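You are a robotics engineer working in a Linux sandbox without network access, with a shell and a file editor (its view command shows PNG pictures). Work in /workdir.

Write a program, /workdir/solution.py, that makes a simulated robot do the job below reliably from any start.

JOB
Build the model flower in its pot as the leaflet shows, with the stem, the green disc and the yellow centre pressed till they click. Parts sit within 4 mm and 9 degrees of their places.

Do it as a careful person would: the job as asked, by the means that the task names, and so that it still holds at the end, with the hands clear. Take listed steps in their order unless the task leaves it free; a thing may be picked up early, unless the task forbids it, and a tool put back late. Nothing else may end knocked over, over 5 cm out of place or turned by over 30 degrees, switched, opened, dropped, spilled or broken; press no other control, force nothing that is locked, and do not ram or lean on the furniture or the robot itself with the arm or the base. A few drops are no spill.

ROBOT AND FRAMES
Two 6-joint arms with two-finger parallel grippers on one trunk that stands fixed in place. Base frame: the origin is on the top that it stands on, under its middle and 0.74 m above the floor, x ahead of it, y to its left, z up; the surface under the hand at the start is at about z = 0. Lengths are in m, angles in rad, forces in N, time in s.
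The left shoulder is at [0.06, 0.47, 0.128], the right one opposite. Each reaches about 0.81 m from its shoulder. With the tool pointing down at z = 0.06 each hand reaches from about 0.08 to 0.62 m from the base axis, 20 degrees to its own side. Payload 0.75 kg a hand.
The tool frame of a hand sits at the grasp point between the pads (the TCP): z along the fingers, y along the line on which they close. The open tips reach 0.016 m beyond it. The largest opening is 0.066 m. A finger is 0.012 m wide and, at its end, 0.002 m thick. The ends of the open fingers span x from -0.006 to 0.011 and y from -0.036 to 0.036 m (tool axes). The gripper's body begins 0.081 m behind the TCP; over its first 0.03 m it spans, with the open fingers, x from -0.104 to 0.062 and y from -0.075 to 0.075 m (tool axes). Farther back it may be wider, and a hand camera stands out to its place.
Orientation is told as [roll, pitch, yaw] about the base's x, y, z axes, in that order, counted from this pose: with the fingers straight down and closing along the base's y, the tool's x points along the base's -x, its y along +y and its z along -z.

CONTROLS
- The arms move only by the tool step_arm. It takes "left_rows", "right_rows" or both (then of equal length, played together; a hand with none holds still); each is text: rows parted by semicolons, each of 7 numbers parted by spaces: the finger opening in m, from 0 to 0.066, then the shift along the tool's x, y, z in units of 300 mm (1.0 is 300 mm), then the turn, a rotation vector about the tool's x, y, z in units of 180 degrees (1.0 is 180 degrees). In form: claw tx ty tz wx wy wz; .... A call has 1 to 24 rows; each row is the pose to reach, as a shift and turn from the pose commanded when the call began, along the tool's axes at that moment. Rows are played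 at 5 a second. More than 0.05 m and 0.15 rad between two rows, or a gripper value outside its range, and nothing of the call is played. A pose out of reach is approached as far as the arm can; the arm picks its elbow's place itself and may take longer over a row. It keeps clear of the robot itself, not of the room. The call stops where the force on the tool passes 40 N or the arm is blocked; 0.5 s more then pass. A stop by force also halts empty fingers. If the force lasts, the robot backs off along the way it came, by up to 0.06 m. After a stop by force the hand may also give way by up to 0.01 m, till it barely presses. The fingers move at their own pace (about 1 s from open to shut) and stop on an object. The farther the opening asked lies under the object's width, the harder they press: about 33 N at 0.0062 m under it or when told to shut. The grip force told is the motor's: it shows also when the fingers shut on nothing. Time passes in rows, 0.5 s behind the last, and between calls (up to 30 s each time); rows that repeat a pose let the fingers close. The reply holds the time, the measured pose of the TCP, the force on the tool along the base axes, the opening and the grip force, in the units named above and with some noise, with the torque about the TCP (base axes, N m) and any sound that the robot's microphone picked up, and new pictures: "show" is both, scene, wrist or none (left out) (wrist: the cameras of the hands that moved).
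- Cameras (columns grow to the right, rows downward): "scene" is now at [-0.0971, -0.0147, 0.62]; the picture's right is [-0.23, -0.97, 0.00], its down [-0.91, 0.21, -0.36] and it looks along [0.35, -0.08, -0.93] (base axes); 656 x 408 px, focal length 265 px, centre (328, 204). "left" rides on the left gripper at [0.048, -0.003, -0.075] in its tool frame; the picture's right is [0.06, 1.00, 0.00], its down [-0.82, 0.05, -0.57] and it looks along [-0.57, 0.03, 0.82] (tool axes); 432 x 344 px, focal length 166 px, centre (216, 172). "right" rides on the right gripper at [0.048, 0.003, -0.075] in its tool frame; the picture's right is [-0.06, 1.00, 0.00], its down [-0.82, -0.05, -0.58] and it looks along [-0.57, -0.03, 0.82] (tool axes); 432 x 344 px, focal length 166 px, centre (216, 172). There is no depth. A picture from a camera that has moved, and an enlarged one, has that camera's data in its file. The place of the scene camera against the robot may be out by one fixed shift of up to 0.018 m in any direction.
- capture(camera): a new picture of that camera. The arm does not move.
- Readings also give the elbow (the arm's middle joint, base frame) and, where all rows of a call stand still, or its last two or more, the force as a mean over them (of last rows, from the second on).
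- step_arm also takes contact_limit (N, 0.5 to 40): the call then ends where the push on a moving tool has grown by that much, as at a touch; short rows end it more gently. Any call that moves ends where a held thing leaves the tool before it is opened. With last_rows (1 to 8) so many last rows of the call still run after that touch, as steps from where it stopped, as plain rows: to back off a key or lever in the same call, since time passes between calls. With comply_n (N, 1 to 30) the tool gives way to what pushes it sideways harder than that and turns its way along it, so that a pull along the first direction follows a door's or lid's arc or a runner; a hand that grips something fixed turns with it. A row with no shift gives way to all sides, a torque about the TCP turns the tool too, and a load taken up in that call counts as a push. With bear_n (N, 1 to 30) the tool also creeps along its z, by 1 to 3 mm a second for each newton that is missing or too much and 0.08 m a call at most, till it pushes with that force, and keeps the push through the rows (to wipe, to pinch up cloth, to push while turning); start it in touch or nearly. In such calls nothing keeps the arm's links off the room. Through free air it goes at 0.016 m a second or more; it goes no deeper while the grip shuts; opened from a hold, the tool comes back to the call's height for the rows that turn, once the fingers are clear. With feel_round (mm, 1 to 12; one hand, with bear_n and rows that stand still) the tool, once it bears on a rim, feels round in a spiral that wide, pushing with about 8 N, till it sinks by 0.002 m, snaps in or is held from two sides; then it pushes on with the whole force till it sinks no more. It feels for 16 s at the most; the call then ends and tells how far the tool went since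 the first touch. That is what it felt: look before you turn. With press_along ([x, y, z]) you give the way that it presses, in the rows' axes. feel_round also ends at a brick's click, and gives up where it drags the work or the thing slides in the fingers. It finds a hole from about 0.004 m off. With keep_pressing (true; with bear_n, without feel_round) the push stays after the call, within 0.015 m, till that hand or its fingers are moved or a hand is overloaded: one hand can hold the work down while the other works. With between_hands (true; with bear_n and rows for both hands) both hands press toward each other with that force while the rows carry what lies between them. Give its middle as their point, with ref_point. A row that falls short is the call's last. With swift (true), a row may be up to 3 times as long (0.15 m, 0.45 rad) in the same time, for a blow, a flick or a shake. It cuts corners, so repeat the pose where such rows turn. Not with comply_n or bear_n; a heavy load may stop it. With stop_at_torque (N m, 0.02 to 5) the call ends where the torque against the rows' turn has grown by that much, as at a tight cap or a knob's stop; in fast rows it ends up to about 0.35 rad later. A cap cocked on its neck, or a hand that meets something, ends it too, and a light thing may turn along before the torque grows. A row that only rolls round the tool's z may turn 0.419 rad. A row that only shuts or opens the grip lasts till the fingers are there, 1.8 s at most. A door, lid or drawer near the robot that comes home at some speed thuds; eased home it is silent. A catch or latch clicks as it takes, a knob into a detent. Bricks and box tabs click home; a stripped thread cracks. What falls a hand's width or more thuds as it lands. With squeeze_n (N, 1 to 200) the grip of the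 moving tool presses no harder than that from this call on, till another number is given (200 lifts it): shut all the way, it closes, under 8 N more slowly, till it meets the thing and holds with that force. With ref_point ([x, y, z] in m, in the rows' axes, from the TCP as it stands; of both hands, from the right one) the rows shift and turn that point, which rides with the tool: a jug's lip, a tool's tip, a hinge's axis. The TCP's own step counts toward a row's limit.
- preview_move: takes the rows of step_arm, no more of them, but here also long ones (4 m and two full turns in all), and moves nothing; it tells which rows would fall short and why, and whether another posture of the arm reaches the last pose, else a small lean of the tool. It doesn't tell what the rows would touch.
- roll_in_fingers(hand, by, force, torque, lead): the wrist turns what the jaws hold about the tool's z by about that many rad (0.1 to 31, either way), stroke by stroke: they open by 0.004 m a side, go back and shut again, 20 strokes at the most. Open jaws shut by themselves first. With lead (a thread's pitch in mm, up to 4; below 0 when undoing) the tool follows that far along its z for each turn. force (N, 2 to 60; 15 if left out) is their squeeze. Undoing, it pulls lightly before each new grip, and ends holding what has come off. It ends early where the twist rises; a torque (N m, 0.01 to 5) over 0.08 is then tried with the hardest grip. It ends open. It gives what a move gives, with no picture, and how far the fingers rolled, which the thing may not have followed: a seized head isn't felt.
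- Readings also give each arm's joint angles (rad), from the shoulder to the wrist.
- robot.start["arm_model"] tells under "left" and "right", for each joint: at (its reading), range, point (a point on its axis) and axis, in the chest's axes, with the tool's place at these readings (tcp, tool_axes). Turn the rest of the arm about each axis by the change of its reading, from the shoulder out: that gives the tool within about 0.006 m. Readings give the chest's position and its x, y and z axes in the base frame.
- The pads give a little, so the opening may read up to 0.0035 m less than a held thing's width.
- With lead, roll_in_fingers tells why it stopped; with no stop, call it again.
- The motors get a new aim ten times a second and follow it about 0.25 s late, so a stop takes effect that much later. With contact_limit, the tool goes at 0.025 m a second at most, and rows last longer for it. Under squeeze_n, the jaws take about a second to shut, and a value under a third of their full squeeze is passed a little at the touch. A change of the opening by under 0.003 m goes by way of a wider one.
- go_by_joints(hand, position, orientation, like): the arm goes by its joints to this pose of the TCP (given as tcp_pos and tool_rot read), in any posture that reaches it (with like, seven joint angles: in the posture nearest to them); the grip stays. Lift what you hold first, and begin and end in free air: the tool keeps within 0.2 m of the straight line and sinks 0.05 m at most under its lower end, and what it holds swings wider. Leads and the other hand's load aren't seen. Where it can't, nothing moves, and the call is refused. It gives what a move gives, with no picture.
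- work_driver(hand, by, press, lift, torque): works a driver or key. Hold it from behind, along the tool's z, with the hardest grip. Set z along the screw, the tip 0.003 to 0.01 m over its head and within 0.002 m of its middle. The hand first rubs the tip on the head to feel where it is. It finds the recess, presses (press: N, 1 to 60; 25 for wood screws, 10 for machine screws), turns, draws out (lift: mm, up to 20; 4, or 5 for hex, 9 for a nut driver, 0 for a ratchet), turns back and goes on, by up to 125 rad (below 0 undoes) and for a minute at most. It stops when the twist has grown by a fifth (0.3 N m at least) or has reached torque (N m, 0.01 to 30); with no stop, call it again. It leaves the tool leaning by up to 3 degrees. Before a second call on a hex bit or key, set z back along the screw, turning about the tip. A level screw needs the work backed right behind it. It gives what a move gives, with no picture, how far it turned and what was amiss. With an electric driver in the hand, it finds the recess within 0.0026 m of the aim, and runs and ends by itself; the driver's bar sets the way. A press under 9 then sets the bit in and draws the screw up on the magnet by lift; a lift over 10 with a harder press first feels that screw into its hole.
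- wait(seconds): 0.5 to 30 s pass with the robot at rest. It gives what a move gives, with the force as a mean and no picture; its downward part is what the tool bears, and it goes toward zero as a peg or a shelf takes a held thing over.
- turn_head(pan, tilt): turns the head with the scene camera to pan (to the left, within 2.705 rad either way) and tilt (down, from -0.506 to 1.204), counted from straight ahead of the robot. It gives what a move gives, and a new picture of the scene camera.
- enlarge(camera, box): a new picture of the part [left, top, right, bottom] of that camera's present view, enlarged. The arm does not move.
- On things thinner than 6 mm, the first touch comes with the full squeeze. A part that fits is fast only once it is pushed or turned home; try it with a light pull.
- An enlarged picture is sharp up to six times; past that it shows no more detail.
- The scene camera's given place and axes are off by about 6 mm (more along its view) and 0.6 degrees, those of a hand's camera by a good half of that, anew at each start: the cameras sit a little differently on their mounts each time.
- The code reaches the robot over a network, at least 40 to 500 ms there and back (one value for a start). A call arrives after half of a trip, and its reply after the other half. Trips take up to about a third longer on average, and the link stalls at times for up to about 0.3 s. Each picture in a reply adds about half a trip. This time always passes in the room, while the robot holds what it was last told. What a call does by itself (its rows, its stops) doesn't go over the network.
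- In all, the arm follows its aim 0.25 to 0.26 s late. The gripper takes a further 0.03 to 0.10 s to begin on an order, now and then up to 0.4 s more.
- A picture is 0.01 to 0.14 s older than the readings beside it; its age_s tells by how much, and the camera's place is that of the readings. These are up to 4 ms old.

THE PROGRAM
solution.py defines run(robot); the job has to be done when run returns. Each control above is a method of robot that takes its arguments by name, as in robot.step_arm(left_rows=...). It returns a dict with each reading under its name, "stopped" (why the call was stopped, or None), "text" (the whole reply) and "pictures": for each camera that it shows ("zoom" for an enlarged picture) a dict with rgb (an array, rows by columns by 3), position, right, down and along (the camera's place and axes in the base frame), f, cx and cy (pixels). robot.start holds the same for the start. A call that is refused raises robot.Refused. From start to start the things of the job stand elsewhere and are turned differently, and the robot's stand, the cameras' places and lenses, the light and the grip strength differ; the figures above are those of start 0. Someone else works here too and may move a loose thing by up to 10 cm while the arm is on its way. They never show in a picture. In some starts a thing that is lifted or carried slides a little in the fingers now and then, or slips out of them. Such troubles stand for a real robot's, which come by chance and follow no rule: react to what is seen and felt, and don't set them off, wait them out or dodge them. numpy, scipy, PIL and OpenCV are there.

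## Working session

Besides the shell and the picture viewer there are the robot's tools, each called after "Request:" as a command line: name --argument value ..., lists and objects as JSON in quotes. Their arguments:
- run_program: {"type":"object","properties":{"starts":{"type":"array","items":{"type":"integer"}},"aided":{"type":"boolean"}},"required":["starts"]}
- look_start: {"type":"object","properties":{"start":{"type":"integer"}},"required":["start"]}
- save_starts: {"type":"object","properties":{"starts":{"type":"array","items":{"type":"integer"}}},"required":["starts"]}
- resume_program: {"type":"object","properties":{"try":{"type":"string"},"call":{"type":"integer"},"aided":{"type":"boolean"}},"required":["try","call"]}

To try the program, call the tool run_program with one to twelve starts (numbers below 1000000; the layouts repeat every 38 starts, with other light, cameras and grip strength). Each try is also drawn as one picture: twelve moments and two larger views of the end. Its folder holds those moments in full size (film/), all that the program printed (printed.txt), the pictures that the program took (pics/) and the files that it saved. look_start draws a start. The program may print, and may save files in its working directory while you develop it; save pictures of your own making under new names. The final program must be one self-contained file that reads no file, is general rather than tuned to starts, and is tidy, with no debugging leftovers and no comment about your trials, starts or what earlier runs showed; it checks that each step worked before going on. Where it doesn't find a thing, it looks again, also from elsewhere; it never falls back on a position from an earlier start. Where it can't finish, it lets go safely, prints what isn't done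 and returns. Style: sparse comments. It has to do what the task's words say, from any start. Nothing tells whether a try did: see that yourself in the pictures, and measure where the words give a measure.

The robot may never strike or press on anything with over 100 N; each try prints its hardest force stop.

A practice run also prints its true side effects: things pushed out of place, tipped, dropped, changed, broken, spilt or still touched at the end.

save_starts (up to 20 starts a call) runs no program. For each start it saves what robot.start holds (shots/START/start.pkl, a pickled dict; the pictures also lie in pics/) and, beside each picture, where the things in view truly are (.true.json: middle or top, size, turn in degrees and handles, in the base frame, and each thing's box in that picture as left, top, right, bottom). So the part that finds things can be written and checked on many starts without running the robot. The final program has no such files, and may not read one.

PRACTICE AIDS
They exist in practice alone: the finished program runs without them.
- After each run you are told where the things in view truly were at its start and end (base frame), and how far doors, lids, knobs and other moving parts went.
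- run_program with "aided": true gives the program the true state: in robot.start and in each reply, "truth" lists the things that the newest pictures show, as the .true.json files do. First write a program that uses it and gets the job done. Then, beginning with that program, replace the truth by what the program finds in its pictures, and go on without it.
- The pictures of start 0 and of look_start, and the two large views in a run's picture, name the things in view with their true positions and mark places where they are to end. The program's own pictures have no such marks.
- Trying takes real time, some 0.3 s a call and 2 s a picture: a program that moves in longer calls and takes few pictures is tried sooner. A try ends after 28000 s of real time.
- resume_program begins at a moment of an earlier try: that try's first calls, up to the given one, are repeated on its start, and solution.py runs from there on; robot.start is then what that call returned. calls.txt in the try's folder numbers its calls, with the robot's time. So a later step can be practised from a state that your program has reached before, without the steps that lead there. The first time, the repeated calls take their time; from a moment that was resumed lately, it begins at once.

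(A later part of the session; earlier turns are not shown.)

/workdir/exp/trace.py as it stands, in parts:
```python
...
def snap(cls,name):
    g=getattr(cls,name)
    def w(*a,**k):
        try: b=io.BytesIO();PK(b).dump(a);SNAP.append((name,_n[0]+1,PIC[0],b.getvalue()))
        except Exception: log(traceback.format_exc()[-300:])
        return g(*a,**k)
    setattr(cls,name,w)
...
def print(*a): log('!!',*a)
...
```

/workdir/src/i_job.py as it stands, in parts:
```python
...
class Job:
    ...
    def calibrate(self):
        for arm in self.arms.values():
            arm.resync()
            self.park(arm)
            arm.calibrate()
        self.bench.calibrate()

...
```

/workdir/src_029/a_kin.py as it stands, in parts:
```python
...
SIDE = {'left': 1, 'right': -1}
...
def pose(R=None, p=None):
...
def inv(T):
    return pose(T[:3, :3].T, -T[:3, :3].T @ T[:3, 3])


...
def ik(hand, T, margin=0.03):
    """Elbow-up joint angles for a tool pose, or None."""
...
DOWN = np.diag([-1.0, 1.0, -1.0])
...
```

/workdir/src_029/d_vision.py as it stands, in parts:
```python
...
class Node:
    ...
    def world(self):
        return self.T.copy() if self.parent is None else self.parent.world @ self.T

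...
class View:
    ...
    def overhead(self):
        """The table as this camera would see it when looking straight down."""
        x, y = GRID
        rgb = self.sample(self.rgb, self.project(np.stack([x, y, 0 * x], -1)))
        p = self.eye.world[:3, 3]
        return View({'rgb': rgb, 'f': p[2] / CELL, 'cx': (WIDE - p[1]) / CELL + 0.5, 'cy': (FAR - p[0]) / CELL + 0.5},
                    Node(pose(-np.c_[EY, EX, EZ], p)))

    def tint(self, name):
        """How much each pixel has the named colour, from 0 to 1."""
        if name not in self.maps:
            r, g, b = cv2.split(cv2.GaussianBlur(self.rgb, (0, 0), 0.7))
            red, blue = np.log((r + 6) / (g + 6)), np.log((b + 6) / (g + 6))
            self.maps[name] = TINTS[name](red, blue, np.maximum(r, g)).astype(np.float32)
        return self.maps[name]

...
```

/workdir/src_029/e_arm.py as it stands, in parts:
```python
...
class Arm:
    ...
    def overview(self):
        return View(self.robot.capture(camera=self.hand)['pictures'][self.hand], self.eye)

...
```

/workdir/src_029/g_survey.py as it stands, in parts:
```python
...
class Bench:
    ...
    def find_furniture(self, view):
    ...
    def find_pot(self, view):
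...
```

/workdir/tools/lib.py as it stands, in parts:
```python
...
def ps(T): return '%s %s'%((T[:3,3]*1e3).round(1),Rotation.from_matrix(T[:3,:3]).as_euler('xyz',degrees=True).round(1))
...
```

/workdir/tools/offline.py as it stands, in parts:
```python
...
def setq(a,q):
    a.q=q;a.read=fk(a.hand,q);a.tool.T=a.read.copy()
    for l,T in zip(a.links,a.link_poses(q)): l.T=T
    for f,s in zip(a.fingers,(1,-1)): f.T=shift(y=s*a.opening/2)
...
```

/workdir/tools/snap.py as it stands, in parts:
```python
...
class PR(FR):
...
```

Request:
run_program --starts '[1001,1004,1007,1010,1013,1016,1019,1022,1025,1028,1031,1034]'

```text
start 1001: the program ran to its end; ended at 1721 s after 1168 calls; force stops 0; side effects: none; picture: runs/031_start1001/film.png
truly, at the start (base frame, m): weighted flower pot middle [0.293, 0.059, 0.033], turned 12.0 degrees; model petal middle [0.456, 0.226, 0.009], turned 41.0 degrees; model petal middle [0.455, 0.014, 0.003], turned -162.0 degrees; model petal middle [0.261, 0.328, 0.015], turned -72.0 degrees; model petal middle [0.367, 0.456, 0.003], turned 134.0 degrees; model petal middle [0.165, -0.288, 0.006], turned -145.0 degrees; model petal middle [0.305, -0.089, 0.01], turned 94.0 degrees; model petal middle [0.295, -0.211, 0.009], turned 125.0 degrees; model petal middle [0.381, -0.254, 0.009], turned 13.0 degrees; model leaf middle [0.447, 0.329, 0.008], turned 150.0 degrees; model leaf middle [0.338, -0.324, 0.005], turned -1.0 degrees; model stem middle [0.39, 0.215, 0.075], turned -90.0 degrees; slotted blossom disc middle [0.403, -0.155, 0.025], turned 137.0 degrees; yellow flower centre middle [0.254, 0.47, 0.011], turned -69.0 degrees; blossom parts board middle [0.312, -0.183, 0.012], turned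 -90.0 degrees; model flower leaflet middle [0.606, 0.033, 0.133], turned -92.0 degrees
truly, at the end (base frame, m): weighted flower pot middle [0.292, 0.059, 0.033], turned 12.0 degrees; model petal middle [0.303, 0.008, 0.2], turned -78.0 degrees; model petal middle [0.249, 0.087, 0.2], turned 147.0 degrees; model petal middle [0.335, 0.031, 0.2], turned -33.0 degrees; model petal middle [0.242, 0.048, 0.2], turned -168.0 degrees; model petal middle [0.342, 0.07, 0.2], turned 12.0 degrees; model petal middle [0.282, 0.11, 0.2], turned 102.0 degrees; model petal middle [0.263, 0.016, 0.2], turned -123.0 degrees; model petal middle [0.32, 0.102, 0.2], turned 57.0 degrees; model leaf middle [0.231, 0.046, 0.091], turned -168.0 degrees; model leaf middle [0.353, 0.072, 0.091], turned 13.0 degrees; model stem middle [0.292, 0.059, 0.117], turned -77.0 degrees; slotted blossom disc middle [0.292, 0.059, 0.19], turned -78.0 degrees; yellow flower centre middle [0.292, 0.059, 0.211], turned -127.0 degrees; stem parts board middle [0.332, 0.274, 0.012], turned -90.0 degrees; blossom parts board middle [0.312, -0.183, 0.012], turned -90.0 degrees
Setback: cannot see the leaf over its place.
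Setback: the left arm stopped in row 12 (left hand): the held thing left the tool; the commanded pose is now the measured one.
Setback: the petal is not where it was.
Setback: the left hand cannot get at the petal.
Setback: cannot find a petal.
Setback: cannot find a petal.
Setback: the petal is not where it was.
Setback: the petal is not where it was.
Setback: cannot find a petal.
The flower is built.

start 1004: the program ran to its end; ended at 1080 s after 803 calls; force stops 0; side effects: none; picture: runs/031_start1004/film.png
truly, at the start (base frame, m): weighted flower pot middle [0.325, -0.106, 0.033], turned -96.0 degrees; model petal middle [0.233, 0.279, 0.01], turned 41.0 degrees; model petal middle [0.199, -0.011, 0.003], turned 165.0 degrees; model petal middle [0.445, 0.099, 0.011], turned -70.0 degrees; model petal middle [0.391, 0.187, 0.009], turned -87.0 degrees; model petal middle [0.376, -0.315, 0.009], turned -179.0 degrees; model petal middle [0.121, -0.341, 0.003], turned -25.0 degrees; model petal middle [0.296, -0.489, 0.003], turned -148.0 degrees; model petal middle [0.457, -0.198, 0.008], turned 118.0 degrees; model leaf middle [0.223, 0.393, 0.005], turned 119.0 degrees; model leaf middle [0.271, -0.353, 0.017], turned 135.0 degrees; model stem middle [0.39, 0.115, 0.075], turned -90.0 degrees; slotted blossom disc middle [0.443, -0.015, 0.019], turned -140.0 degrees; yellow flower centre middle [0.391, 0.367, 0.011], turned -61.0 degrees; stem parts board middle [0.33, 0.175, 0.012], turned -90.0 degrees; blossom parts board middle [0.33, -0.295, 0.012], turned -90.0 degrees
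truly, at the end (base frame, m): weighted flower pot middle [0.325, -0.106, 0.033], turned -96.0 degrees; model petal middle [0.294, -0.065, 0.2], turned 128.0 degrees; model petal middle [0.331, -0.055, 0.2], turned 82.0 degrees; model petal middle [0.318, -0.158, 0.2], turned -97.0 degrees; model petal middle [0.356, -0.147, 0.2], turned -52.0 degrees; model petal middle [0.274, -0.1, 0.2], turned 172.0 degrees; model petal middle [0.366, -0.075, 0.2], turned 38.0 degrees; model petal middle [0.376, -0.114, 0.2], turned -7.0 degrees; model petal middle [0.284, -0.138, 0.2], turned -143.0 degrees; model leaf middle [0.332, -0.044, 0.091], turned 84.0 degrees; model leaf middle [0.318, -0.169, 0.091], turned -96.0 degrees; model stem middle [0.325, -0.106, 0.117], turned -6.0 degrees; slotted blossom disc middle [0.325, -0.106, 0.19], turned -97.0 degrees; yellow flower centre middle [0.325, -0.106, 0.211], turned 23.0 degrees; blossom parts board middle [0.33, -0.295, 0.012], turned -90.0 degrees; stem parts board middle [0.33, 0.175, 0.012], turned -90.0 degrees
The flower is built.

start 1007: the program ran to its end; ended at 1227 s after 784 calls; force stops 0; side effects: none; picture: runs/031_start1007/film.png
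truly, at the start (base frame, m): weighted flower pot middle [0.246, -0.037, 0.033], turned 69.0 degrees; model petal middle [0.372, 0.116, 0.003], turned 19.0 degrees; model petal middle [0.051, 0.246, 0.003], turned -82.0 degrees; model petal middle [0.142, 0.187, 0.012], turned 46.0 degrees; model petal middle [0.291, 0.118, 0.006], turned -53.0 degrees; model petal middle [0.489, -0.232, 0.003], turned 163.0 degrees; model petal middle [0.376, -0.147, 0.01], turned 89.0 degrees; model petal middle [0.349, -0.024, 0.003], turned 69.0 degrees; model petal middle [0.287, -0.459, 0.003], turned -60.0 degrees; model leaf middle [0.279, 0.367, 0.008], turned 160.0 degrees; model leaf middle [0.125, -0.321, 0.005], turned -93.0 degrees; model stem middle [0.332, 0.187, 0.075], turned -83.0 degrees; slotted blossom disc middle [0.213, -0.324, 0.026], turned 79.0 degrees; yellow flower centre middle [0.405, 0.276, 0.013], turned -85.0 degrees; blossom parts board middle [0.286, -0.236, 0.012], turned -90.0 degrees; stem parts board middle [0.266, 0.24, 0.012], turned -83.0 degrees
truly, at the end (base frame, m): weighted flower pot middle [0.246, -0.037, 0.033], turned 68.0 degrees; model petal middle [0.265, -0.085, 0.2], turned -68.0 degrees; model petal middle [0.199, -0.017, 0.2], turned 157.0 degrees; model petal middle [0.227, 0.011, 0.2], turned 112.0 degrees; model petal middle [0.294, -0.058, 0.2], turned -23.0 degrees; model petal middle [0.226, -0.085, 0.2], turned -113.0 degrees; model petal middle [0.294, -0.018, 0.2], turned 22.0 degrees; model petal middle [0.198, -0.056, 0.2], turned -158.0 degrees; model petal middle [0.267, 0.01, 0.2], turned 67.0 degrees; model leaf middle [0.223, -0.095, 0.091], turned -112.0 degrees; model leaf middle [0.27, 0.021,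 0.091], turned 68.0 degrees; model stem middle [0.246, -0.037, 0.117], turned 67.0 degrees; slotted blossom disc middle [0.246, -0.037, 0.19], turned 67.0 degrees; yellow flower centre middle [0.246, -0.037, 0.211], turned -176.0 degrees; blossom parts board middle [0.286, -0.236, 0.012], turned -90.0 degrees; stem parts board middle [0.265, 0.24, 0.012], turned -83.0 degrees
The flower is built.

start 1010: the program ran to its end; ended at 222 s after 196 calls; force stops 3, the hardest at 42 N; side effects: none; picture: runs/031_start1010/film.png
truly, at the start (base frame, m): weighted flower pot middle [0.253, -0.027, 0.033], turned -159.0 degrees; model petal middle [0.137, 0.218, 0.006], turned 140.0 degrees; model petal middle [0.135, 0.308, 0.006], turned -156.0 degrees; model petal middle [0.388, 0.052, 0.003], turned -151.0 degrees; model petal middle [0.195, 0.102, 0.006], turned -117.0 degrees; model petal middle [0.158, -0.191, 0.008], turned 1.0 degrees; model petal middle [0.299, -0.266, 0.009], turned -160.0 degrees; model petal middle [0.159, -0.274, 0.007], turned 118.0 degrees; model petal middle [0.187, -0.372, 0.003], turned -1.0 degrees; model leaf middle [0.323, 0.343, 0.008], turned 149.0 degrees; model leaf middle [0.111, -0.257, 0.014], turned 101.0 degrees; model stem middle [0.338, 0.158, 0.075], turned -92.0 degrees; slotted blossom disc middle [0.378, -0.338, 0.025], turned -5.0 degrees; yellow flower centre middle [0.281, 0.22, 0.017], turned 133.0 degrees; model flower leaflet middle [0.542, 0.029, 0.133], turned -89.0 degrees; blossom parts board middle [0.29, -0.24, 0.012], turned -88.0 degrees
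truly, at the end (base frame, m): weighted flower pot middle [0.151, 0.046, 0.046], turned -174.0 degrees; model petal middle [0.137, 0.218, 0.006], turned 140.0 degrees; model petal middle [0.135, 0.308, 0.006], turned -156.0 degrees; model petal middle [0.388, 0.052, 0.003], turned -151.0 degrees; model petal middle [0.2, 0.097, 0.006], turned -125.0 degrees; model petal middle [0.158, -0.191, 0.008], turned 1.0 degrees; model petal middle [0.299, -0.266, 0.009], turned -160.0 degrees; model petal middle [0.159, -0.274, 0.007], turned 118.0 degrees; model petal middle [0.187, -0.372, 0.003], turned -1.0 degrees; model leaf middle [0.323, 0.343, 0.008], turned 149.0 degrees; model leaf middle [0.111, -0.257, 0.014], turned 101.0 degrees; model stem middle [0.111, -0.052, 0.008], turned 135.0 degrees; slotted blossom disc middle [0.378, -0.338, 0.025], turned -5.0 degrees; yellow flower centre middle [0.281, 0.22, 0.017], turned 133.0 degrees; blossom parts board middle [0.29, -0.24, 0.012], turned -88.0 degrees; stem parts board middle [0.28, 0.22, 0.012], turned -92.0 degrees
Setback: the pot is not in view.
Setback: the pot is not in view.
Setback: the pot is not in view.
Setback: the pot is not in view.
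Setback: the pot is not in view.
Setback: the pot is not in view.
Setback: cannot see the stem over its place.
Setback: no place for the right hand to look from.
Setback: no way found to take up the stem.
Setback: no way found to take up the stem.
Setback: no way found to take up the stem.
Setback: no way found to take up the stem.
Setback: the pot is not in view.
Setback: the pot is not in view.
Setback: the pot is not in view.
Setback: the pot is not in view.
Not done: stem, leaf, leaf, disc, petal, petal, petal, petal, petal, petal, petal, petal, centre.

start 1013: the program ran to its end; ended at 1232 s after 903 calls; force stops 0; side effects: none; picture: runs/031_start1013/film.png
truly, at the start (base frame, m): weighted flower pot middle [0.308, -0.051, 0.033], turned 79.0 degrees; model petal middle [0.203, 0.334, 0.008], turned -71.0 degrees; model petal middle [0.201, -0.005, 0.003], turned 121.0 degrees; model petal middle [0.308, 0.261, 0.013], turned 178.0 degrees; model petal middle [0.082, 0.32, 0.003], turned 22.0 degrees; model petal middle [0.25, -0.441, 0.003], turned 18.0 degrees; model petal middle [0.206, -0.256, 0.009], turned 104.0 degrees; model petal middle [0.028, -0.176, 0.003], turned -48.0 degrees; model petal middle [0.416, -0.243, 0.007], turned -60.0 degrees; model leaf middle [0.195, 0.083, 0.008], turned -129.0 degrees; model leaf middle [0.331, -0.188, 0.011], turned 28.0 degrees; model stem middle [0.34, 0.165, 0.075], turned -90.0 degrees; slotted blossom disc middle [0.374, 0.059, 0.019], turned 92.0 degrees; yellow flower centre middle [0.394, 0.161, 0.017], turned 160.0 degrees; stem parts board middle [0.28, 0.225, 0.012], turned -90.0 degrees; model flower leaflet middle [0.549, 0.015, 0.133], turned -90.0 degrees
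truly, at the end (base frame, m): weighted flower pot middle [0.308, -0.051, 0.033], turned 80.0 degrees; model petal middle [0.257, -0.041, 0.2], turned 169.0 degrees; model petal middle [0.265, -0.08, 0.2], turned -146.0 degrees; model petal middle [0.359, -0.061, 0.2], turned -11.0 degrees; model petal middle [0.336, -0.094, 0.2], turned -56.0 degrees; model petal middle [0.279, -0.009, 0.2], turned 124.0 degrees; model petal middle [0.318, -0.001, 0.2], turned 79.0 degrees; model petal middle [0.351, -0.022, 0.2], turned 34.0 degrees; model petal middle [0.298, -0.102, 0.2], turned -101.0 degrees; model leaf middle [0.297, -0.113, 0.091], turned -100.0 degrees; model leaf middle [0.319, 0.01, 0.091], turned 80.0 degrees; model stem middle [0.308, -0.051, 0.117], turned 170.0 degrees; slotted blossom disc middle [0.308, -0.051, 0.19], turned 79.0 degrees; yellow flower centre middle [0.308, -0.051, 0.211], turned 88.0 degrees; blossom parts board middle [0.28, -0.245, 0.012], turned -90.0 degrees; stem parts board middle [0.28, 0.225, 0.012], turned -90.0 degrees
Setback: the disc is not where it was.
The flower is built.

start 1016: the program ran to its end; ended at 985 s after 697 calls; force stops 0; side effects: none; picture: runs/031_start1016/film.png
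truly, at the start (base frame, m): weighted flower pot middle [0.379, -0.022, 0.033], turned -86.0 degrees; model petal middle [0.462, 0.083, 0.007], turned -68.0 degrees; model petal middle [0.522, 0.261, 0.003], turned 85.0 degrees; model petal middle [0.086, 0.087, 0.003], turned 132.0 degrees; model petal middle [0.274, 0.063, 0.013], turned -1.0 degrees; model petal middle [0.22, -0.198, 0.008], turned 27.0 degrees; model petal middle [0.419, -0.312, 0.009], turned -13.0 degrees; model petal middle [0.163, -0.32, 0.003], turned 112.0 degrees; model petal middle [0.346, -0.247, 0.009], turned 78.0 degrees; model leaf middle [0.192, -0.022, 0.005], turned -148.0 degrees; model leaf middle [0.466, -0.417, 0.008], turned -58.0 degrees; model stem middle [0.39, 0.115, 0.075], turned -90.0 degrees; slotted blossom disc middle [0.445, -0.24, 0.025], turned 23.0 degrees; yellow flower centre middle [0.187, 0.352, 0.011], turned -19.0 degrees; blossom parts board middle [0.33, -0.295, 0.012], turned -90.0 degrees; stem parts board middle [0.33, 0.175, 0.012], turned -90.0 degrees
truly, at the end (base frame, m): weighted flower pot middle [0.379, -0.022, 0.033], turned -86.0 degrees; model petal middle [0.382, -0.073, 0.2], turned -87.0 degrees; model petal middle [0.341, 0.013, 0.2], turned 138.0 degrees; model petal middle [0.43, -0.019, 0.2], turned 3.0 degrees; model petal middle [0.417, -0.056, 0.2], turned -42.0 degrees; model petal middle [0.413, 0.017, 0.2], turned 48.0 degrees; model petal middle [0.327, -0.025, 0.2], turned -177.0 degrees; model petal middle [0.345, -0.06, 0.2], turned -132.0 degrees; model petal middle [0.376, 0.03, 0.2], turned 93.0 degrees; model leaf middle [0.375, 0.041, 0.091], turned 94.0 degrees; model leaf middle [0.383, -0.084, 0.091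], turned -86.0 degrees; model stem middle [0.379, -0.022, 0.117], turned -87.0 degrees; slotted blossom disc middle [0.379, -0.022, 0.19], turned 93.0 degrees; yellow flower centre middle [0.379, -0.022, 0.211], turned -135.0 degrees; blossom parts board middle [0.33, -0.295, 0.012], turned -90.0 degrees; stem parts board middle [0.329, 0.175, 0.012], turned -90.0 degrees
Setback: the right arm cannot reach.
The flower is built.

start 1019: the program ran to its end; ended at 994 s after 765 calls; force stops 0; side effects: none; picture: runs/031_start1019/film.png
truly, at the start (base frame, m): weighted flower pot middle [0.277, -0.087, 0.033], turned 159.0 degrees; model petal middle [0.415, 0.372, 0.003], turned 142.0 degrees; model petal middle [0.4, -0.093, 0.003], turned -93.0 degrees; model petal middle [0.307, 0.388, 0.003], turned -10.0 degrees; model petal middle [0.407, 0.035, 0.006], turned -136.0 degrees; model petal middle [0.081, -0.146, 0.003], turned 124.0 degrees; model petal middle [0.4, -0.325, 0.009], turned 7.0 degrees; model petal middle [0.477, -0.377, 0.006], turned 56.0 degrees; model petal middle [0.297, -0.341, 0.009], turned 5.0 degrees; model leaf middle [0.319, 0.226, 0.015], turned 171.0 degrees; model leaf middle [0.447, -0.107, 0.005], turned -92.0 degrees; model stem middle [0.376, 0.102, 0.075], turned -90.0 degrees; slotted blossom disc middle [0.384, -0.223, 0.025], turned 99.0 degrees; yellow flower centre middle [0.241, 0.035, 0.013], turned -57.0 degrees; stem parts board middle [0.316, 0.163, 0.012], turned -90.0 degrees; blossom parts board middle [0.342, -0.307, 0.012], turned -94.0 degrees
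truly, at the end (base frame, m): weighted flower pot middle [0.276, -0.087, 0.033], turned 159.0 degrees; model petal middle [0.255, -0.04, 0.2], turned 114.0 degrees; model petal middle [0.258, -0.135, 0.2], turned -111.0 degrees; model petal middle [0.297, -0.134, 0.2], turned -66.0 degrees; model petal middle [0.325, -0.105, 0.2], turned -21.0 degrees; model petal middle [0.323, -0.066, 0.2], turned 24.0 degrees; model petal middle [0.228, -0.07, 0.2], turned 159.0 degrees; model petal middle [0.229, -0.108, 0.2], turned -156.0 degrees; model petal middle [0.295, -0.039, 0.2], turned 69.0 degrees; model leaf middle [0.335, -0.109, 0.091], turned -21.0 degrees; model leaf middle [0.218, -0.065, 0.091], turned 159.0 degrees; model stem middle [0.276, -0.087, 0.117], turned -22.0 degrees; slotted blossom disc middle [0.276, -0.087, 0.19], turned 159.0 degrees; yellow flower centre middle [0.276, -0.087, 0.211], turned -2.0 degrees; blossom parts board middle [0.342, -0.307, 0.012], turned -94.0 degrees
The flower is built.

start 1022: the program ran to its end; ended at 1157 s after 838 calls; force stops 0; side effects: none; picture: runs/031_start1022/film.png
truly, at the start (base frame, m): weighted flower pot middle [0.314, -0.051, 0.033], turned 88.0 degrees; model petal middle [0.156, 0.196, 0.003], turned 22.0 degrees; model petal middle [0.313, 0.2, 0.009], turned -21.0 degrees; model petal middle [0.266, 0.271, 0.009], turned 10.0 degrees; model petal middle [0.449, 0.011, 0.003], turned -103.0 degrees; model petal middle [0.329, -0.501, 0.003], turned 33.0 degrees; model petal middle [0.457, -0.327, 0.009], turned -34.0 degrees; model petal middle [0.312, -0.152, 0.003], turned -5.0 degrees; model petal middle [0.225, -0.44, 0.008], turned 98.0 degrees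; model leaf middle [0.407, 0.327, 0.008], turned 89.0 degrees; model leaf middle [0.098, -0.176, 0.005], turned -97.0 degrees; model stem middle [0.39, 0.115, 0.075], turned -90.0 degrees; slotted blossom disc middle [0.291, -0.246, 0.025], turned 2.0 degrees; yellow flower centre middle [0.425, 0.209, 0.017], turned -133.0 degrees; stem parts board middle [0.33, 0.175, 0.012], turned -90.0 degrees; blossom parts board middle [0.33, -0.295, 0.012], turned -90.0 degrees
truly, at the end (base frame, m): weighted flower pot middle [0.314, -0.051, 0.033], turned 88.0 degrees; model petal middle [0.28, -0.012, 0.2], turned 133.0 degrees; model petal middle [0.349, -0.089, 0.2], turned -47.0 degrees; model petal middle [0.316, 0.001, 0.2], turned 87.0 degrees; model petal middle [0.312, -0.102, 0.2], turned -92.0 degrees; model petal middle [0.263, -0.049, 0.2], turned 178.0 degrees; model petal middle [0.277, -0.086, 0.2], turned -137.0 degrees; model petal middle [0.366, -0.053, 0.2], turned -3.0 degrees; model petal middle [0.352, -0.015, 0.2], turned 43.0 degrees; model leaf middle [0.316, 0.012, 0.091], turned 88.0 degrees; model leaf middle [0.312, -0.113, 0.091], turned -92.0 degrees; model stem middle [0.314, -0.051, 0.117], turned -92.0 degrees; slotted blossom disc middle [0.314, -0.051, 0.19], turned -2.0 degrees; yellow flower centre middle [0.314, -0.051, 0.211], turned -42.0 degrees; blossom parts board middle [0.33, -0.295, 0.012], turned -90.0 degrees; stem parts board middle [0.329, 0.175, 0.012], turned -90.0 degrees
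Setback: the left hand cannot get at the petal.
Setback: the left hand cannot get at the petal.
The flower is built.

start 1025: the program ran to its end; ended at 1093 s after 746 calls; force stops 0; side effects: none; picture: runs/031_start1025/film.png
truly, at the start (base frame, m): weighted flower pot middle [0.23, 0.008, 0.033], turned -80.0 degrees; model petal middle [0.027, 0.161, 0.003], turned -42.0 degrees; model petal middle [0.385, 0.084, 0.003], turned 4.0 degrees; model petal middle [0.352, 0.394, 0.003], turned -81.0 degrees; model petal middle [0.246, 0.223, 0.009], turned 144.0 degrees; model petal middle [0.326, 0.007, 0.003], turned -104.0 degrees; model petal middle [0.366, -0.415, 0.003], turned 11.0 degrees; model petal middle [0.077, -0.164, 0.003], turned 107.0 degrees; model petal middle [0.25, -0.432, 0.003], turned -5.0 degrees; model leaf middle [0.414, 0.235, 0.009], turned 76.0 degrees; model leaf middle [0.231, -0.065, 0.014], turned 8.0 degrees; model stem middle [0.34, 0.165, 0.075], turned -90.0 degrees; slotted blossom disc middle [0.319, -0.331, 0.025], turned -65.0 degrees; yellow flower centre middle [0.203, 0.397, 0.011], turned 174.0 degrees; stem parts board middle [0.28, 0.225, 0.012], turned -90.0 degrees; blossom parts board middle [0.293, -0.238, 0.012], turned -90.0 degrees
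truly, at the end (base frame, m): weighted flower pot middle [0.23, 0.008, 0.033], turned -80.0 degrees; model petal middle [0.238, -0.043, 0.2], turned -81.0 degrees; model petal middle [0.188, 0.038, 0.2], turned 144.0 degrees; model petal middle [0.272, -0.023, 0.2], turned -36.0 degrees; model petal middle [0.2, -0.035, 0.2], turned -126.0 degrees; model petal middle [0.28, 0.016, 0.2], turned 9.0 degrees; model petal middle [0.179, -0.001, 0.2], turned -171.0 degrees; model petal middle [0.221, 0.058, 0.2], turned 99.0 degrees; model petal middle [0.26, 0.049, 0.2], turned 54.0 degrees; model leaf middle [0.241, -0.054, 0.091], turned -80.0 degrees; model leaf middle [0.219, 0.069, 0.091], turned 100.0 degrees; model stem middle [0.23, 0.008, 0.117], turned 101.0 degrees; slotted blossom disc middle [0.23, 0.008, 0.19], turned 9.0 degrees; yellow flower centre middle [0.23, 0.008, 0.211], turned -87.0 degrees; blossom parts board middle [0.293, -0.238, 0.012], turned -90.0 degrees; stem parts board middle [0.28, 0.225, 0.012], turned -90.0 degrees
The flower is built.

start 1028: the program ran to its end; ended at 1119 s after 715 calls; force stops 0; side effects: none; picture: runs/031_start1028/film.png
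truly, at the start (base frame, m): weighted flower pot middle [0.342, -0.041, 0.033], turned 8.0 degrees; model petal middle [0.335, 0.131, 0.009], turned 97.0 degrees; model petal middle [0.294, 0.357, 0.003], turned 41.0 degrees; model petal middle [0.102, 0.19, 0.003], turned -56.0 degrees; model petal middle [0.114, 0.034, 0.003], turned -14.0 degrees; model petal middle [0.289, -0.326, 0.009], turned 96.0 degrees; model petal middle [0.461, -0.447, 0.003], turned -39.0 degrees; model petal middle [0.434, -0.228, 0.009], turned 81.0 degrees; model petal middle [0.233, -0.064, 0.003], turned 5.0 degrees; model leaf middle [0.349, 0.286, 0.009], turned 5.0 degrees; model leaf middle [0.392, -0.312, 0.011], turned -166.0 degrees; model stem middle [0.39, 0.115, 0.075], turned -90.0 degrees; slotted blossom disc middle [0.093, -0.154, 0.019], turned -134.0 degrees; yellow flower centre middle [0.528, 0.2, 0.011], turned 51.0 degrees; stem parts board middle [0.33, 0.175, 0.012], turned -90.0 degrees; model flower leaflet middle [0.582, -0.08, 0.133], turned -91.0 degrees
truly, at the end (base frame, m): weighted flower pot middle [0.342, -0.041, 0.033], turned 8.0 degrees; model petal middle [0.3, -0.01, 0.2], turned 144.0 degrees; model petal middle [0.383, -0.071, 0.2], turned -36.0 degrees; model petal middle [0.291, -0.049, 0.2], turned -171.0 degrees; model petal middle [0.312, -0.083, 0.2], turned -126.0 degrees; model petal middle [0.334, 0.01, 0.2], turned 99.0 degrees; model petal middle [0.373, 0.001, 0.2], turned 54.0 degrees; model petal middle [0.393, -0.032, 0.2], turned 9.0 degrees; model petal middle [0.349, -0.092, 0.2], turned -81.0 degrees; model leaf middle [0.28, -0.049, 0.091], turned -172.0 degrees; model leaf middle [0.404, -0.032, 0.091], turned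 8.0 degrees; model stem middle [0.342, -0.041, 0.117], turned -82.0 degrees; slotted blossom disc middle [0.342, -0.041, 0.19], turned -171.0 degrees; yellow flower centre middle [0.342, -0.041, 0.211], turned 91.0 degrees; blossom parts board middle [0.33, -0.295, 0.012], turned -90.0 degrees; stem parts board middle [0.33, 0.175, 0.012], turned -90.0 degrees
The flower is built.

start 1031: the program ran to its end; ended at 1197 s after 849 calls; force stops 0; side effects: none; picture: runs/031_start1031/film.png
truly, at the start (base frame, m): weighted flower pot middle [0.31, 0.04, 0.033], turned -93.0 degrees; model petal middle [0.226, 0.34, 0.014], turned 156.0 degrees; model petal middle [0.156, 0.19, 0.003], turned -28.0 degrees; model petal middle [0.334, 0.244, 0.009], turned -79.0 degrees; model petal middle [0.358, 0.143, 0.006], turned -78.0 degrees; model petal middle [0.317, -0.331, 0.003], turned -31.0 degrees; model petal middle [0.54, -0.307, 0.003], turned 101.0 degrees; model petal middle [0.213, -0.125, 0.013], turned -163.0 degrees; model petal middle [0.241, -0.047, 0.003], turned -170.0 degrees; model leaf middle [0.507, 0.23, 0.014], turned 58.0 degrees; model leaf middle [0.447, -0.009, 0.005], turned 91.0 degrees; model stem middle [0.385, 0.21, 0.075], turned -85.0 degrees; slotted blossom disc middle [0.427, -0.129, 0.025], turned 38.0 degrees; yellow flower centre middle [0.249, 0.458, 0.011], turned 142.0 degrees; blossom parts board middle [0.33, -0.195, 0.012], turned -90.0 degrees; stem parts board middle [0.32, 0.264, 0.012], turned -85.0 degrees
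truly, at the end (base frame, m): weighted flower pot middle [0.31, 0.04, 0.033], turned -93.0 degrees; model petal middle [0.258, 0.043, 0.2], turned 177.0 degrees; model petal middle [0.307, -0.011, 0.2], turned -93.0 degrees; model petal middle [0.345, 0.002, 0.2], turned -48.0 degrees; model petal middle [0.362, 0.038, 0.2], turned -3.0 degrees; model petal middle [0.272, 0.005, 0.2], turned -138.0 degrees; model petal middle [0.349, 0.075, 0.2], turned 42.0 degrees; model petal middle [0.312, 0.092, 0.2], turned 87.0 degrees; model petal middle [0.275, 0.079, 0.2], turned 132.0 degrees; model leaf middle [0.306, -0.022, 0.091], turned -93.0 degrees; model leaf middle [0.314, 0.103, 0.091], turned 87.0 degrees; model stem middle [0.31, 0.04, 0.117], turned 90.0 degrees; slotted blossom disc middle [0.31, 0.04, 0.19], turned 87.0 degrees; yellow flower centre middle [0.31, 0.04, 0.211], turned -71.0 degrees; stem parts board middle [0.318, 0.294, 0.012], turned -82.0 degrees; blossom parts board middle [0.33, -0.195, 0.012], turned -90.0 degrees
Setback: the left hand cannot get at the petal.
The flower is built.

start 1034: the program ran to its end; ended at 1120 s after 888 calls; force stops 0; side effects: none; picture: runs/031_start1034/film.png
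truly, at the start (base frame, m): weighted flower pot middle [0.393, 0.054, 0.033], turned 165.0 degrees; model petal middle [0.296, 0.303, 0.016], turned -171.0 degrees; model petal middle [0.399, 0.292, 0.009], turned -88.0 degrees; model petal middle [0.324, 0.154, 0.007], turned -152.0 degrees; model petal middle [0.272, 0.042, 0.003], turned 90.0 degrees; model petal middle [0.083, -0.121, 0.003], turned -49.0 degrees; model petal middle [0.176, -0.344, 0.003], turned 54.0 degrees; model petal middle [0.312, -0.206, 0.016], turned 155.0 degrees; model petal middle [0.236, -0.041, 0.003], turned -58.0 degrees; model leaf middle [0.447, 0.391, 0.008], turned 20.0 degrees; model leaf middle [0.405, -0.338, 0.008], turned 42.0 degrees; model stem middle [0.39, 0.215, 0.075], turned -90.0 degrees; slotted blossom disc middle [0.402, -0.126, 0.025], turned 42.0 degrees; yellow flower centre middle [0.338, 0.463, 0.011], turned 152.0 degrees; stem parts board middle [0.33, 0.275, 0.012], turned -90.0 degrees; blossom parts board middle [0.345, -0.22, 0.012], turned -88.0 degrees
truly, at the end (base frame, m): weighted flower pot middle [0.392, 0.053, 0.033], turned 165.0 degrees; model petal middle [0.406, 0.103, 0.2], turned 75.0 degrees; model petal middle [0.343, 0.067, 0.2], turned 165.0 degrees; model petal middle [0.379, 0.004, 0.2], turned -105.0 degrees; model petal middle [0.442, 0.04, 0.2], turned -15.0 degrees; model petal middle [0.348, 0.028, 0.2], turned -150.0 degrees; model petal middle [0.367, 0.098, 0.2], turned 120.0 degrees; model petal middle [0.437, 0.079, 0.2], turned 30.0 degrees; model petal middle [0.418, 0.009, 0.2], turned -60.0 degrees; model leaf middle [0.453, 0.037, 0.091], turned -15.0 degrees; model leaf middle [0.332, 0.069, 0.091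], turned 165.0 degrees; model stem middle [0.392, 0.053, 0.117], turned 75.0 degrees; slotted blossom disc middle [0.392, 0.053, 0.19], turned 75.0 degrees; yellow flower centre middle [0.392, 0.053, 0.211], turned -101.0 degrees; stem parts board middle [0.33, 0.275, 0.012], turned -90.0 degrees; blossom parts board middle [0.345, -0.22, 0.012], turned -88.0 degrees
The flower is built.
```

View /workdir/runs/031_start1010/film.png

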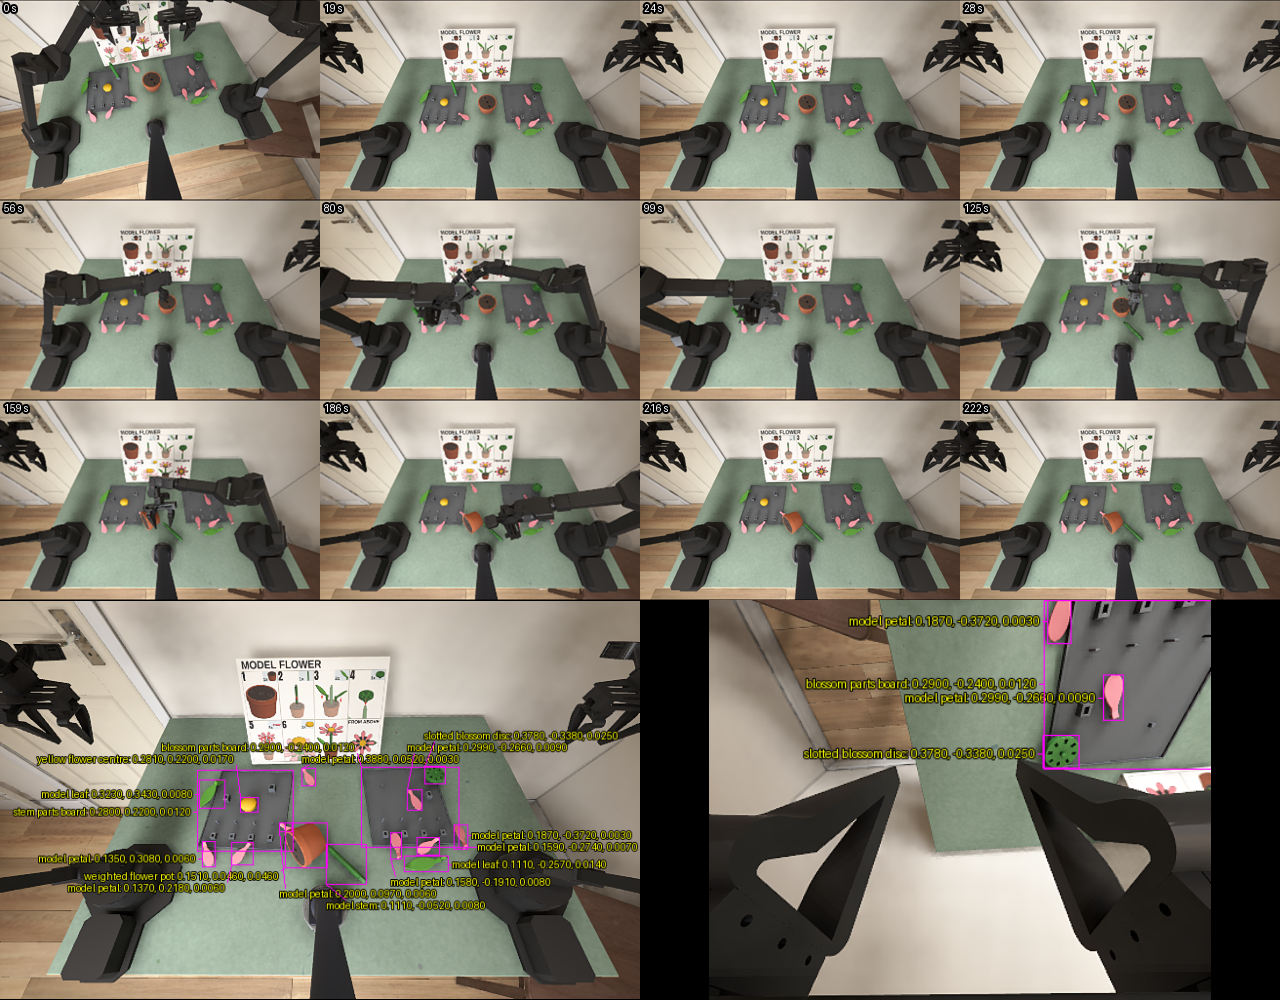

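```bash
cd /workdir && cp -r src src_031; head -60 runs/031_start1010/calls.txt | tr '\n' ';'; ls runs/031_start1010/pics | grep png | head -40 | tr '\n' ' '; cat tools/offline.py
```

```text
1 1.2 s turn_head;2 2.1 s go_by_joints;3 7.0 s step_arm;4 8.5 s step_arm;5 8.6 s capture;6 10.1 s step_arm;7 10.2 s capture;8 11.1 s go_by_joints;9 14.6 s step_arm;10 16.0 s step_arm;11 16.1 s capture;12 18.0 s step_arm;13 18.3 s capture;14 18.5 s enlarge;15 18.6 s enlarge;16 18.8 s capture;17 19.2 s enlarge;18 19.4 s enlarge;19 19.6 s capture;20 20.0 s enlarge;21 20.2 s enlarge;22 20.4 s enlarge;23 20.6 s enlarge;24 21.1 s capture;25 21.5 s enlarge;26 21.6 s enlarge;27 21.8 s enlarge;28 22.0 s enlarge;29 22.5 s capture;30 22.9 s enlarge;31 23.0 s enlarge;32 23.4 s enlarge;33 23.6 s enlarge;34 24.0 s capture;35 24.5 s enlarge;36 24.6 s enlarge;37 24.9 s enlarge;38 25.0 s enlarge;39 25.5 s capture;40 26.0 s enlarge;41 26.1 s enlarge;42 26.3 s enlarge;43 26.5 s enlarge;44 27.0 s capture;45 27.4 s enlarge;46 27.6 s enlarge;47 27.8 s enlarge;48 28.0 s enlarge;49 28.5 s capture;50 28.9 s enlarge;51 29.1 s enlarge;52 29.3 s enlarge;53 29.5 s enlarge;54 30.1 s enlarge;55 31.1 s enlarge;56 32.2 s enlarge;57 33.2 s enlarge;58 33.9 s enlarge;59 34.5 s enlarge;60 35.1 s enlarge;000_left.png 000_right.png 000_scene.png 001_scene.png 006_left.png 008_left.png 013_right.png 015_right.png 016_zoom.png 017_zoom.png 018_scene.png 019_zoom.png 020_zoom.png 021_scene.png 022_zoom.png 023_zoom.png 024_zoom.png 025_zoom.png 026_scene.png 027_zoom.png 028_zoom.png 029_zoom.png 030_zoom.png 031_scene.png 032_zoom.png 033_zoom.png 034_zoom.png 035_zoom.png 036_scene.png 037_zoom.png 038_zoom.png 039_zoom.png 040_zoom.png 041_scene.png 042_zoom.png 043_zoom.png 044_zoom.png 045_zoom.png 046_scene.png 047_zoom.png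 exec(open('/workdir/tools/lib.py').read())
ALLS=[POT,LEAFLET,*BOARDS,*COUNTS]
class FR:
    Refused=KeyError
    def __init__(s,st=0): s.start=pickle.load(open('/workdir/shots/%d/start.pkl'%(st%38),'rb'))
    def turn_head(s,**k): return s.start
def setq(a,q):
    a.q=q;a.read=fk(a.hand,q);a.tool.T=a.read.copy()
    for l,T in zip(a.links,a.link_poses(q)): l.T=T
    for f,s in zip(a.fingers,(1,-1)): f.T=shift(y=s*a.opening/2)
def job_at(run,st,n,wall=.724):
    j=Job(FR(st));b=j.bench;b.wall=wall
    L=dict(pickle.load(open('/workdir/runs/%s_start%d/keep.pkl'%(run,st),'rb')))[n]
    for k,i,T in L:
        if k=='f': ([b.pot,b.leaflet]+b.boards)[i].T=T
        else:
            p=Node(T,shape=ALLS[i])
            if k=='b': p.attach(next(x for x in [b.pot]+b.built if x.shape is BASES[p.shape]))
            (b.built if k=='b' else b.loose).append(p)
    for a in j.arms.values(): setq(a,ik(a.hand,pose(DOWN,(0.28,0.52*SIDE[a.hand],0.28))))
    return j
def hs(h): return '%s:%s/%.0f:%.0f%s'%(h.hand[0],h.zone,h.width*1e3,np.arctan2(-h.T[0,2],-h.T[2,2])/DEG if h.zone in('root','blade') else np.arccos(-h.T[2,2])/DEG,'+' if h.T[1,1]>0 else '-')
def grab(j,shape,name):
    h=next(h for h in HOLDS[shape] if hs(h)==name);a=j.arms[h.hand];a.held=Node(inv(h.T),a.tool,shape);a.hold=h;a.opening=h.width;a.claw=0;return a,h
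```

```bash
cd /workdir && sed -n 1,165p src/d_vision.py
```

```text
# ---------------------------------------------------------------- pictures

def ramp(x, lo, hi):
    return np.clip((x - lo) / (hi - lo), 0, 1)


def camera_pose(picture):
    u, _, vt = np.linalg.svd(np.c_[picture['right'], picture['down'], picture['along']])
    return pose(u @ vt, picture['position'])


class Node:
    """A pose relative to a parent, with a shape if it can be seen."""

    def __init__(self, T=None, parent=None, shape=None):
        self.T = np.eye(4) if T is None else T.copy()
        self.parent, self.shape = parent, shape

    @property
    def world(self):
        return self.T.copy() if self.parent is None else self.parent.world @ self.T

    @property
    def middle(self):
        return apply(self.world, self.shape.middle)

    def put(self, world):
        self.T = world.copy() if self.parent is None else inv(self.parent.world) @ world

    def attach(self, parent):
        world, self.parent = self.world, parent
        self.put(world)

    def follows(self, node):
        return self is node or (self.parent is not None and self.parent.follows(node))


class View:
    """A picture and the node of the camera that took it."""

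    def __init__(self, picture, eye):
        self.eye = eye
        self.rgb = np.asarray(picture['rgb'], np.float32)
        self.h, self.w = self.rgb.shape[:2]
        self.f, self.c = picture['f'], np.array([picture['cx'], picture['cy']]) - 0.5
        self.maps = {}

    def pixels(self, P):
        return self.f * P[..., :2] / np.maximum(P[..., 2:], 1e-3) + self.c

    def project(self, world):
        return self.pixels(apply(inv(self.eye.world), world))

    def seen(self, node):
        return inv(self.eye.world) @ node.world

    def scale(self, node):
        return self.f / max(apply(self.seen(node), node.shape.middle)[2], 0.03)

    def on_plane(self, uv, z):
        C = self.eye.world
        uv = (np.asarray(uv, float) - self.c) / self.f
        ray = np.concatenate([uv, np.ones_like(uv[..., :1])], -1) @ C[:3, :3].T
        return C[:3, 3] + ray * (z - C[2, 3]) / np.minimum(ray[..., 2:], -1e-3)

    def inside(self, uv, margin=0):
        return np.all((uv >= margin) & (uv <= np.array([self.w, self.h]) - 1 - margin), axis=-1)

    def sample(self, image, uv):
        uv = uv.astype(np.float32)
        return cv2.remap(image, uv[..., 0], uv[..., 1], cv2.INTER_LINEAR, borderMode=cv2.BORDER_REPLICATE)

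    def shrunk(self, k):
        rgb = cv2.resize(self.rgb[:self.h // k * k, :self.w // k * k], None, fx=1 / k, fy=1 / k,
                         interpolation=cv2.INTER_AREA)
        cx, cy = (self.c + 0.5) / k
        return View({'rgb': rgb, 'f': self.f / k, 'cx': cx, 'cy': cy}, self.eye)

    def overhead(self):
        """The table as this camera would see it when looking straight down."""
        x, y = GRID
        rgb = self.sample(self.rgb, self.project(np.stack([x, y, 0 * x], -1)))
        p = self.eye.world[:3, 3]
        return View({'rgb': rgb, 'f': p[2] / CELL, 'cx': (WIDE - p[1]) / CELL + 0.5, 'cy': (FAR - p[0]) / CELL + 0.5},
                    Node(pose(-np.c_[EY, EX, EZ], p)))

    def tint(self, name):
        """How much each pixel has the named colour, from 0 to 1."""
        if name not in self.maps:
            r, g, b = cv2.split(cv2.GaussianBlur(self.rgb, (0, 0), 0.7))
            red, blue = np.log((r + 6) / (g + 6)), np.log((b + 6) / (g + 6))
            self.maps[name] = TINTS[name](red, blue, np.maximum(r, g)).astype(np.float32)
        return self.maps[name]

    def hollows(self, size):
        """How much darker each pixel is than its surroundings, from 0 to 1."""
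        size = 4 * int(size / 4) + 5
        if size not in self.maps:
            grey = cv2.GaussianBlur(self.rgb[..., :2].mean(2), (0, 0), 0.7)
            around = cv2.morphologyEx(grey, cv2.MORPH_CLOSE, np.ones((size, size), np.uint8))
            self.maps[size] = ramp((grey + 2) / (around + 2), 0.84, 0.6).astype(np.float32)
        return self.maps[size]

    def hulls(self, node):
        T = self.seen(node)
        for piece in node.shape.pieces:
            P = apply(T, piece)
            if P[:, 2].max() > 0.01:
                uv = np.clip(self.pixels(P), -2e4, 2e4)
                order = cv2.convexHull(uv.astype(np.float32), returnPoints=False)[:, 0]
                yield piece[order], uv[order]

    def facing(self, node, loops):
        T = self.seen(node)
        eye = inv(T)[:3, 3]
        return [(h, np.clip(self.pixels(apply(T, h)), -2e4, 2e4)) for h in loops
                if unit(np.cross(h[1] - h[0], h[2] - h[1])) @ unit(eye - h[0]) > 0.2]

    def paint(self, loops):
        image = np.zeros((self.h, self.w), np.uint8)
        for _, uv in loops:
            cv2.fillConvexPoly(image, np.round(uv * 16).astype(np.int32), 1, cv2.LINE_8, 4)
        return image

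    def mask(self, nodes):
        return self.paint(hull for node in nodes for hull in self.hulls(node))

    def coloured(self, nodes):
        return self.mask(nodes) * (1 - self.paint(b for node in nodes for b in self.facing(node, node.shape.bare)))

    def holes(self, nodes):
        return self.paint(hole for node in nodes for hole in self.facing(node, node.shape.holes))


TINTS = {
    'pink': lambda r, b, v: ramp(r + b, 0.11 - 0.07 * ramp(v, 190, 250), 0.24 - 0.14 * ramp(v, 190, 250))
    * ramp(b + 0.27 * r, -0.11, -0.04) * ramp(v, 25, 45),
    'green': lambda r, b, v: ramp(-r - b, 0.42 - 0.12 * ramp(v, 220, 255), 0.66 - 0.2 * ramp(v, 220, 255))
    * ramp(-r, 0.02, 0.1),
    'yellow': lambda r, b, v: ramp(-b - 1.4 * r, 0.2, 0.42) * ramp(r, -0.08, -0.02) * ramp(-b, 0.33, 0.5),
    'clay': lambda r, b, v: ramp(r - b, 0.6 - 0.33 * ramp(v, 200, 248), 0.8 - 0.4 * ramp(v, 200, 248))
    * ramp(-b - 0.3 * r, 0, 0.08) * ramp(-b - 1.4 * r, 0.2, 0.05),
    'grey': lambda r, b, v: ramp(np.abs(r + b), 0.16, 0.08) * ramp(np.abs(r - b - 0.12), 0.4, 0.3),
    'paper': lambda r, b, v: ramp(np.abs(r + b), 0.16, 0.08) * ramp(v, 135, 170),
    'black': lambda r, b, v: ramp(v, 120, 80) * ramp(np.abs(r + b), 0.25, 0.15),
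}


def hidden(eye, P, blockers, grow=0.0):
    """Which world points cannot be seen from eye."""
    out = np.zeros(len(P), bool)
    length = np.linalg.norm(P - eye, axis=1)
    ray = (P - eye) / length[:, None]
    for node in blockers:
        T = node.world
        to = apply(T, node.shape.middle) - eye
        along = np.clip(ray @ to, 0, length)
        near = ~out & (np.linalg.norm(to - ray * along[:, None], axis=1) < node.shape.radius + grow)
        if near.any():
            out[near] = node.shape.hides(apply(inv(T), eye), apply(inv(T), P[near]), grow)
    return out
```

```bash
cd /workdir && cat tools/lib.py | head -30; cat > tmp/p1.py <<'E'
exec(open('/workdir/tools/snap.py').read())
import sys
def begin(run,st):
    r=PR(run,st);j=Job(r);b=j.bench
    for a in j.arms.values(): setq(a,ik(a.hand,pose(DOWN,(0.28,0.52*SIDE[a.hand],0.28))))
    r.i=5
    T0=b.scene.eye.world.copy();b.calibrate()
    return r,j,b,T0
if __name__=='__main__':
    r,j,b,T0=begin('031',1010)
    print('cam',ps(inv(T0)@b.scene.eye.world),b.wall,[ps(n.T) for n in [b.leaflet]+b.boards])
    view=b.overview();b.find_furniture(view)
    top=view.overhead()
    try: b.find_pot(view)
    except Trouble as e: print(e)
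    print(ps(b.pot.T))
    A=[np.clip(top.rgb,0,255).astype('u1')]+[np.dstack([top.tint(t)*255]*3).astype('u1') for t in ('clay','pink','green')]
    im=np.vstack([np.hstack(A[:2]),np.hstack(A[2:])])
    cv2.imwrite('/workdir/tmp/a.png',cv2.resize(im,None,fx=2,fy=2)[...,::-1])
E
rm -f tmp/a.png; python3 tmp/p1.py
```

```text
import glob,pickle,json,sys,time,os
for _f in sorted(glob.glob('/workdir/src/*.py')): exec(compile(open(_f).read(),_f,'exec'))
np.set_printoptions(precision=3,suppress=True,linewidth=170)
def pics(run):
    L=pickle.load(open(f'/workdir/runs/{run}/log.pkl','rb'))
    return [(l[1],list(l[3]['pictures'].values())[0],l[5],l) for l in L if l[3].get('pictures')]
def loadpic(f):
    p=json.load(open(f[:-4]+'.json')); p['rgb']=cv2.imread(f)[...,::-1].copy(); return p
def save(f,im): cv2.imwrite(f,im[...,::-1])
def draw(view,sights,s=2,text=''):
    im=cv2.resize(np.clip(view.rgb,0,255).astype('u1'),None,fx=s,fy=s,interpolation=cv2.INTER_CUBIC)
    for si in sights:
        if si.view is not view: continue
        for (P,n,e,c),m in zip(si.sets,si.matches()):
            uv=view.pixels(apply(view.seen(si.node),P))
            for a,b in zip(uv,m):
                cv2.circle(im,tuple(np.round(((a+0.5)*s-0.5)*16).astype(int)),int(7*s),(0,60,255) if b>0.5 else (255,0,0),-1,cv2.LINE_AA,4)
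    if text:
        cv2.putText(im,text,(3,14),0,0.45,(0,0,0),3);cv2.putText(im,text,(3,14),0,0.45,(255,255,0),1)
    return im
def tile(ims,cols,f='/workdir/tmp/a.png'):
    h=max(i.shape[0] for i in ims);w=max(i.shape[1] for i in ims);rows=(len(ims)+cols-1)//cols
    M=np.zeros((rows*h,cols*w,3),'u1')
    for k,i in enumerate(ims): M[k//cols*h:k//cols*h+i.shape[0],k%cols*w:k%cols*w+i.shape[1]]=i
    save(f,M)
def fit_shape(build,p,sig,sights,free,iters=8,reg=None,reach=(6,4)):
    """Bundle: shape params p (dict name->value; sig name->prior sd) and the nodes in free."""
    names=[n for n in sig]; p0=dict(p); prior={n:n.T.copy() for n in free}; nodes=list(free)
    for it in range(iters):
        sh=build(p)
cam [-6.2 -0.7 14.1] [ 0.9 -0.5  0.1] 0.6679999999999999 ['[539.9  29.2  -0. ] [  0.   -0.  -88.8]', '[280.1 221.1  -0. ] [ -0.   -0.  -92.3]', '[ 289.8 -240.    -0. ] [ -0.    0.  -88.3]']
the pot is not in view
[386.5  88.8   0. ] [ 0.  -0.  75.3]
```

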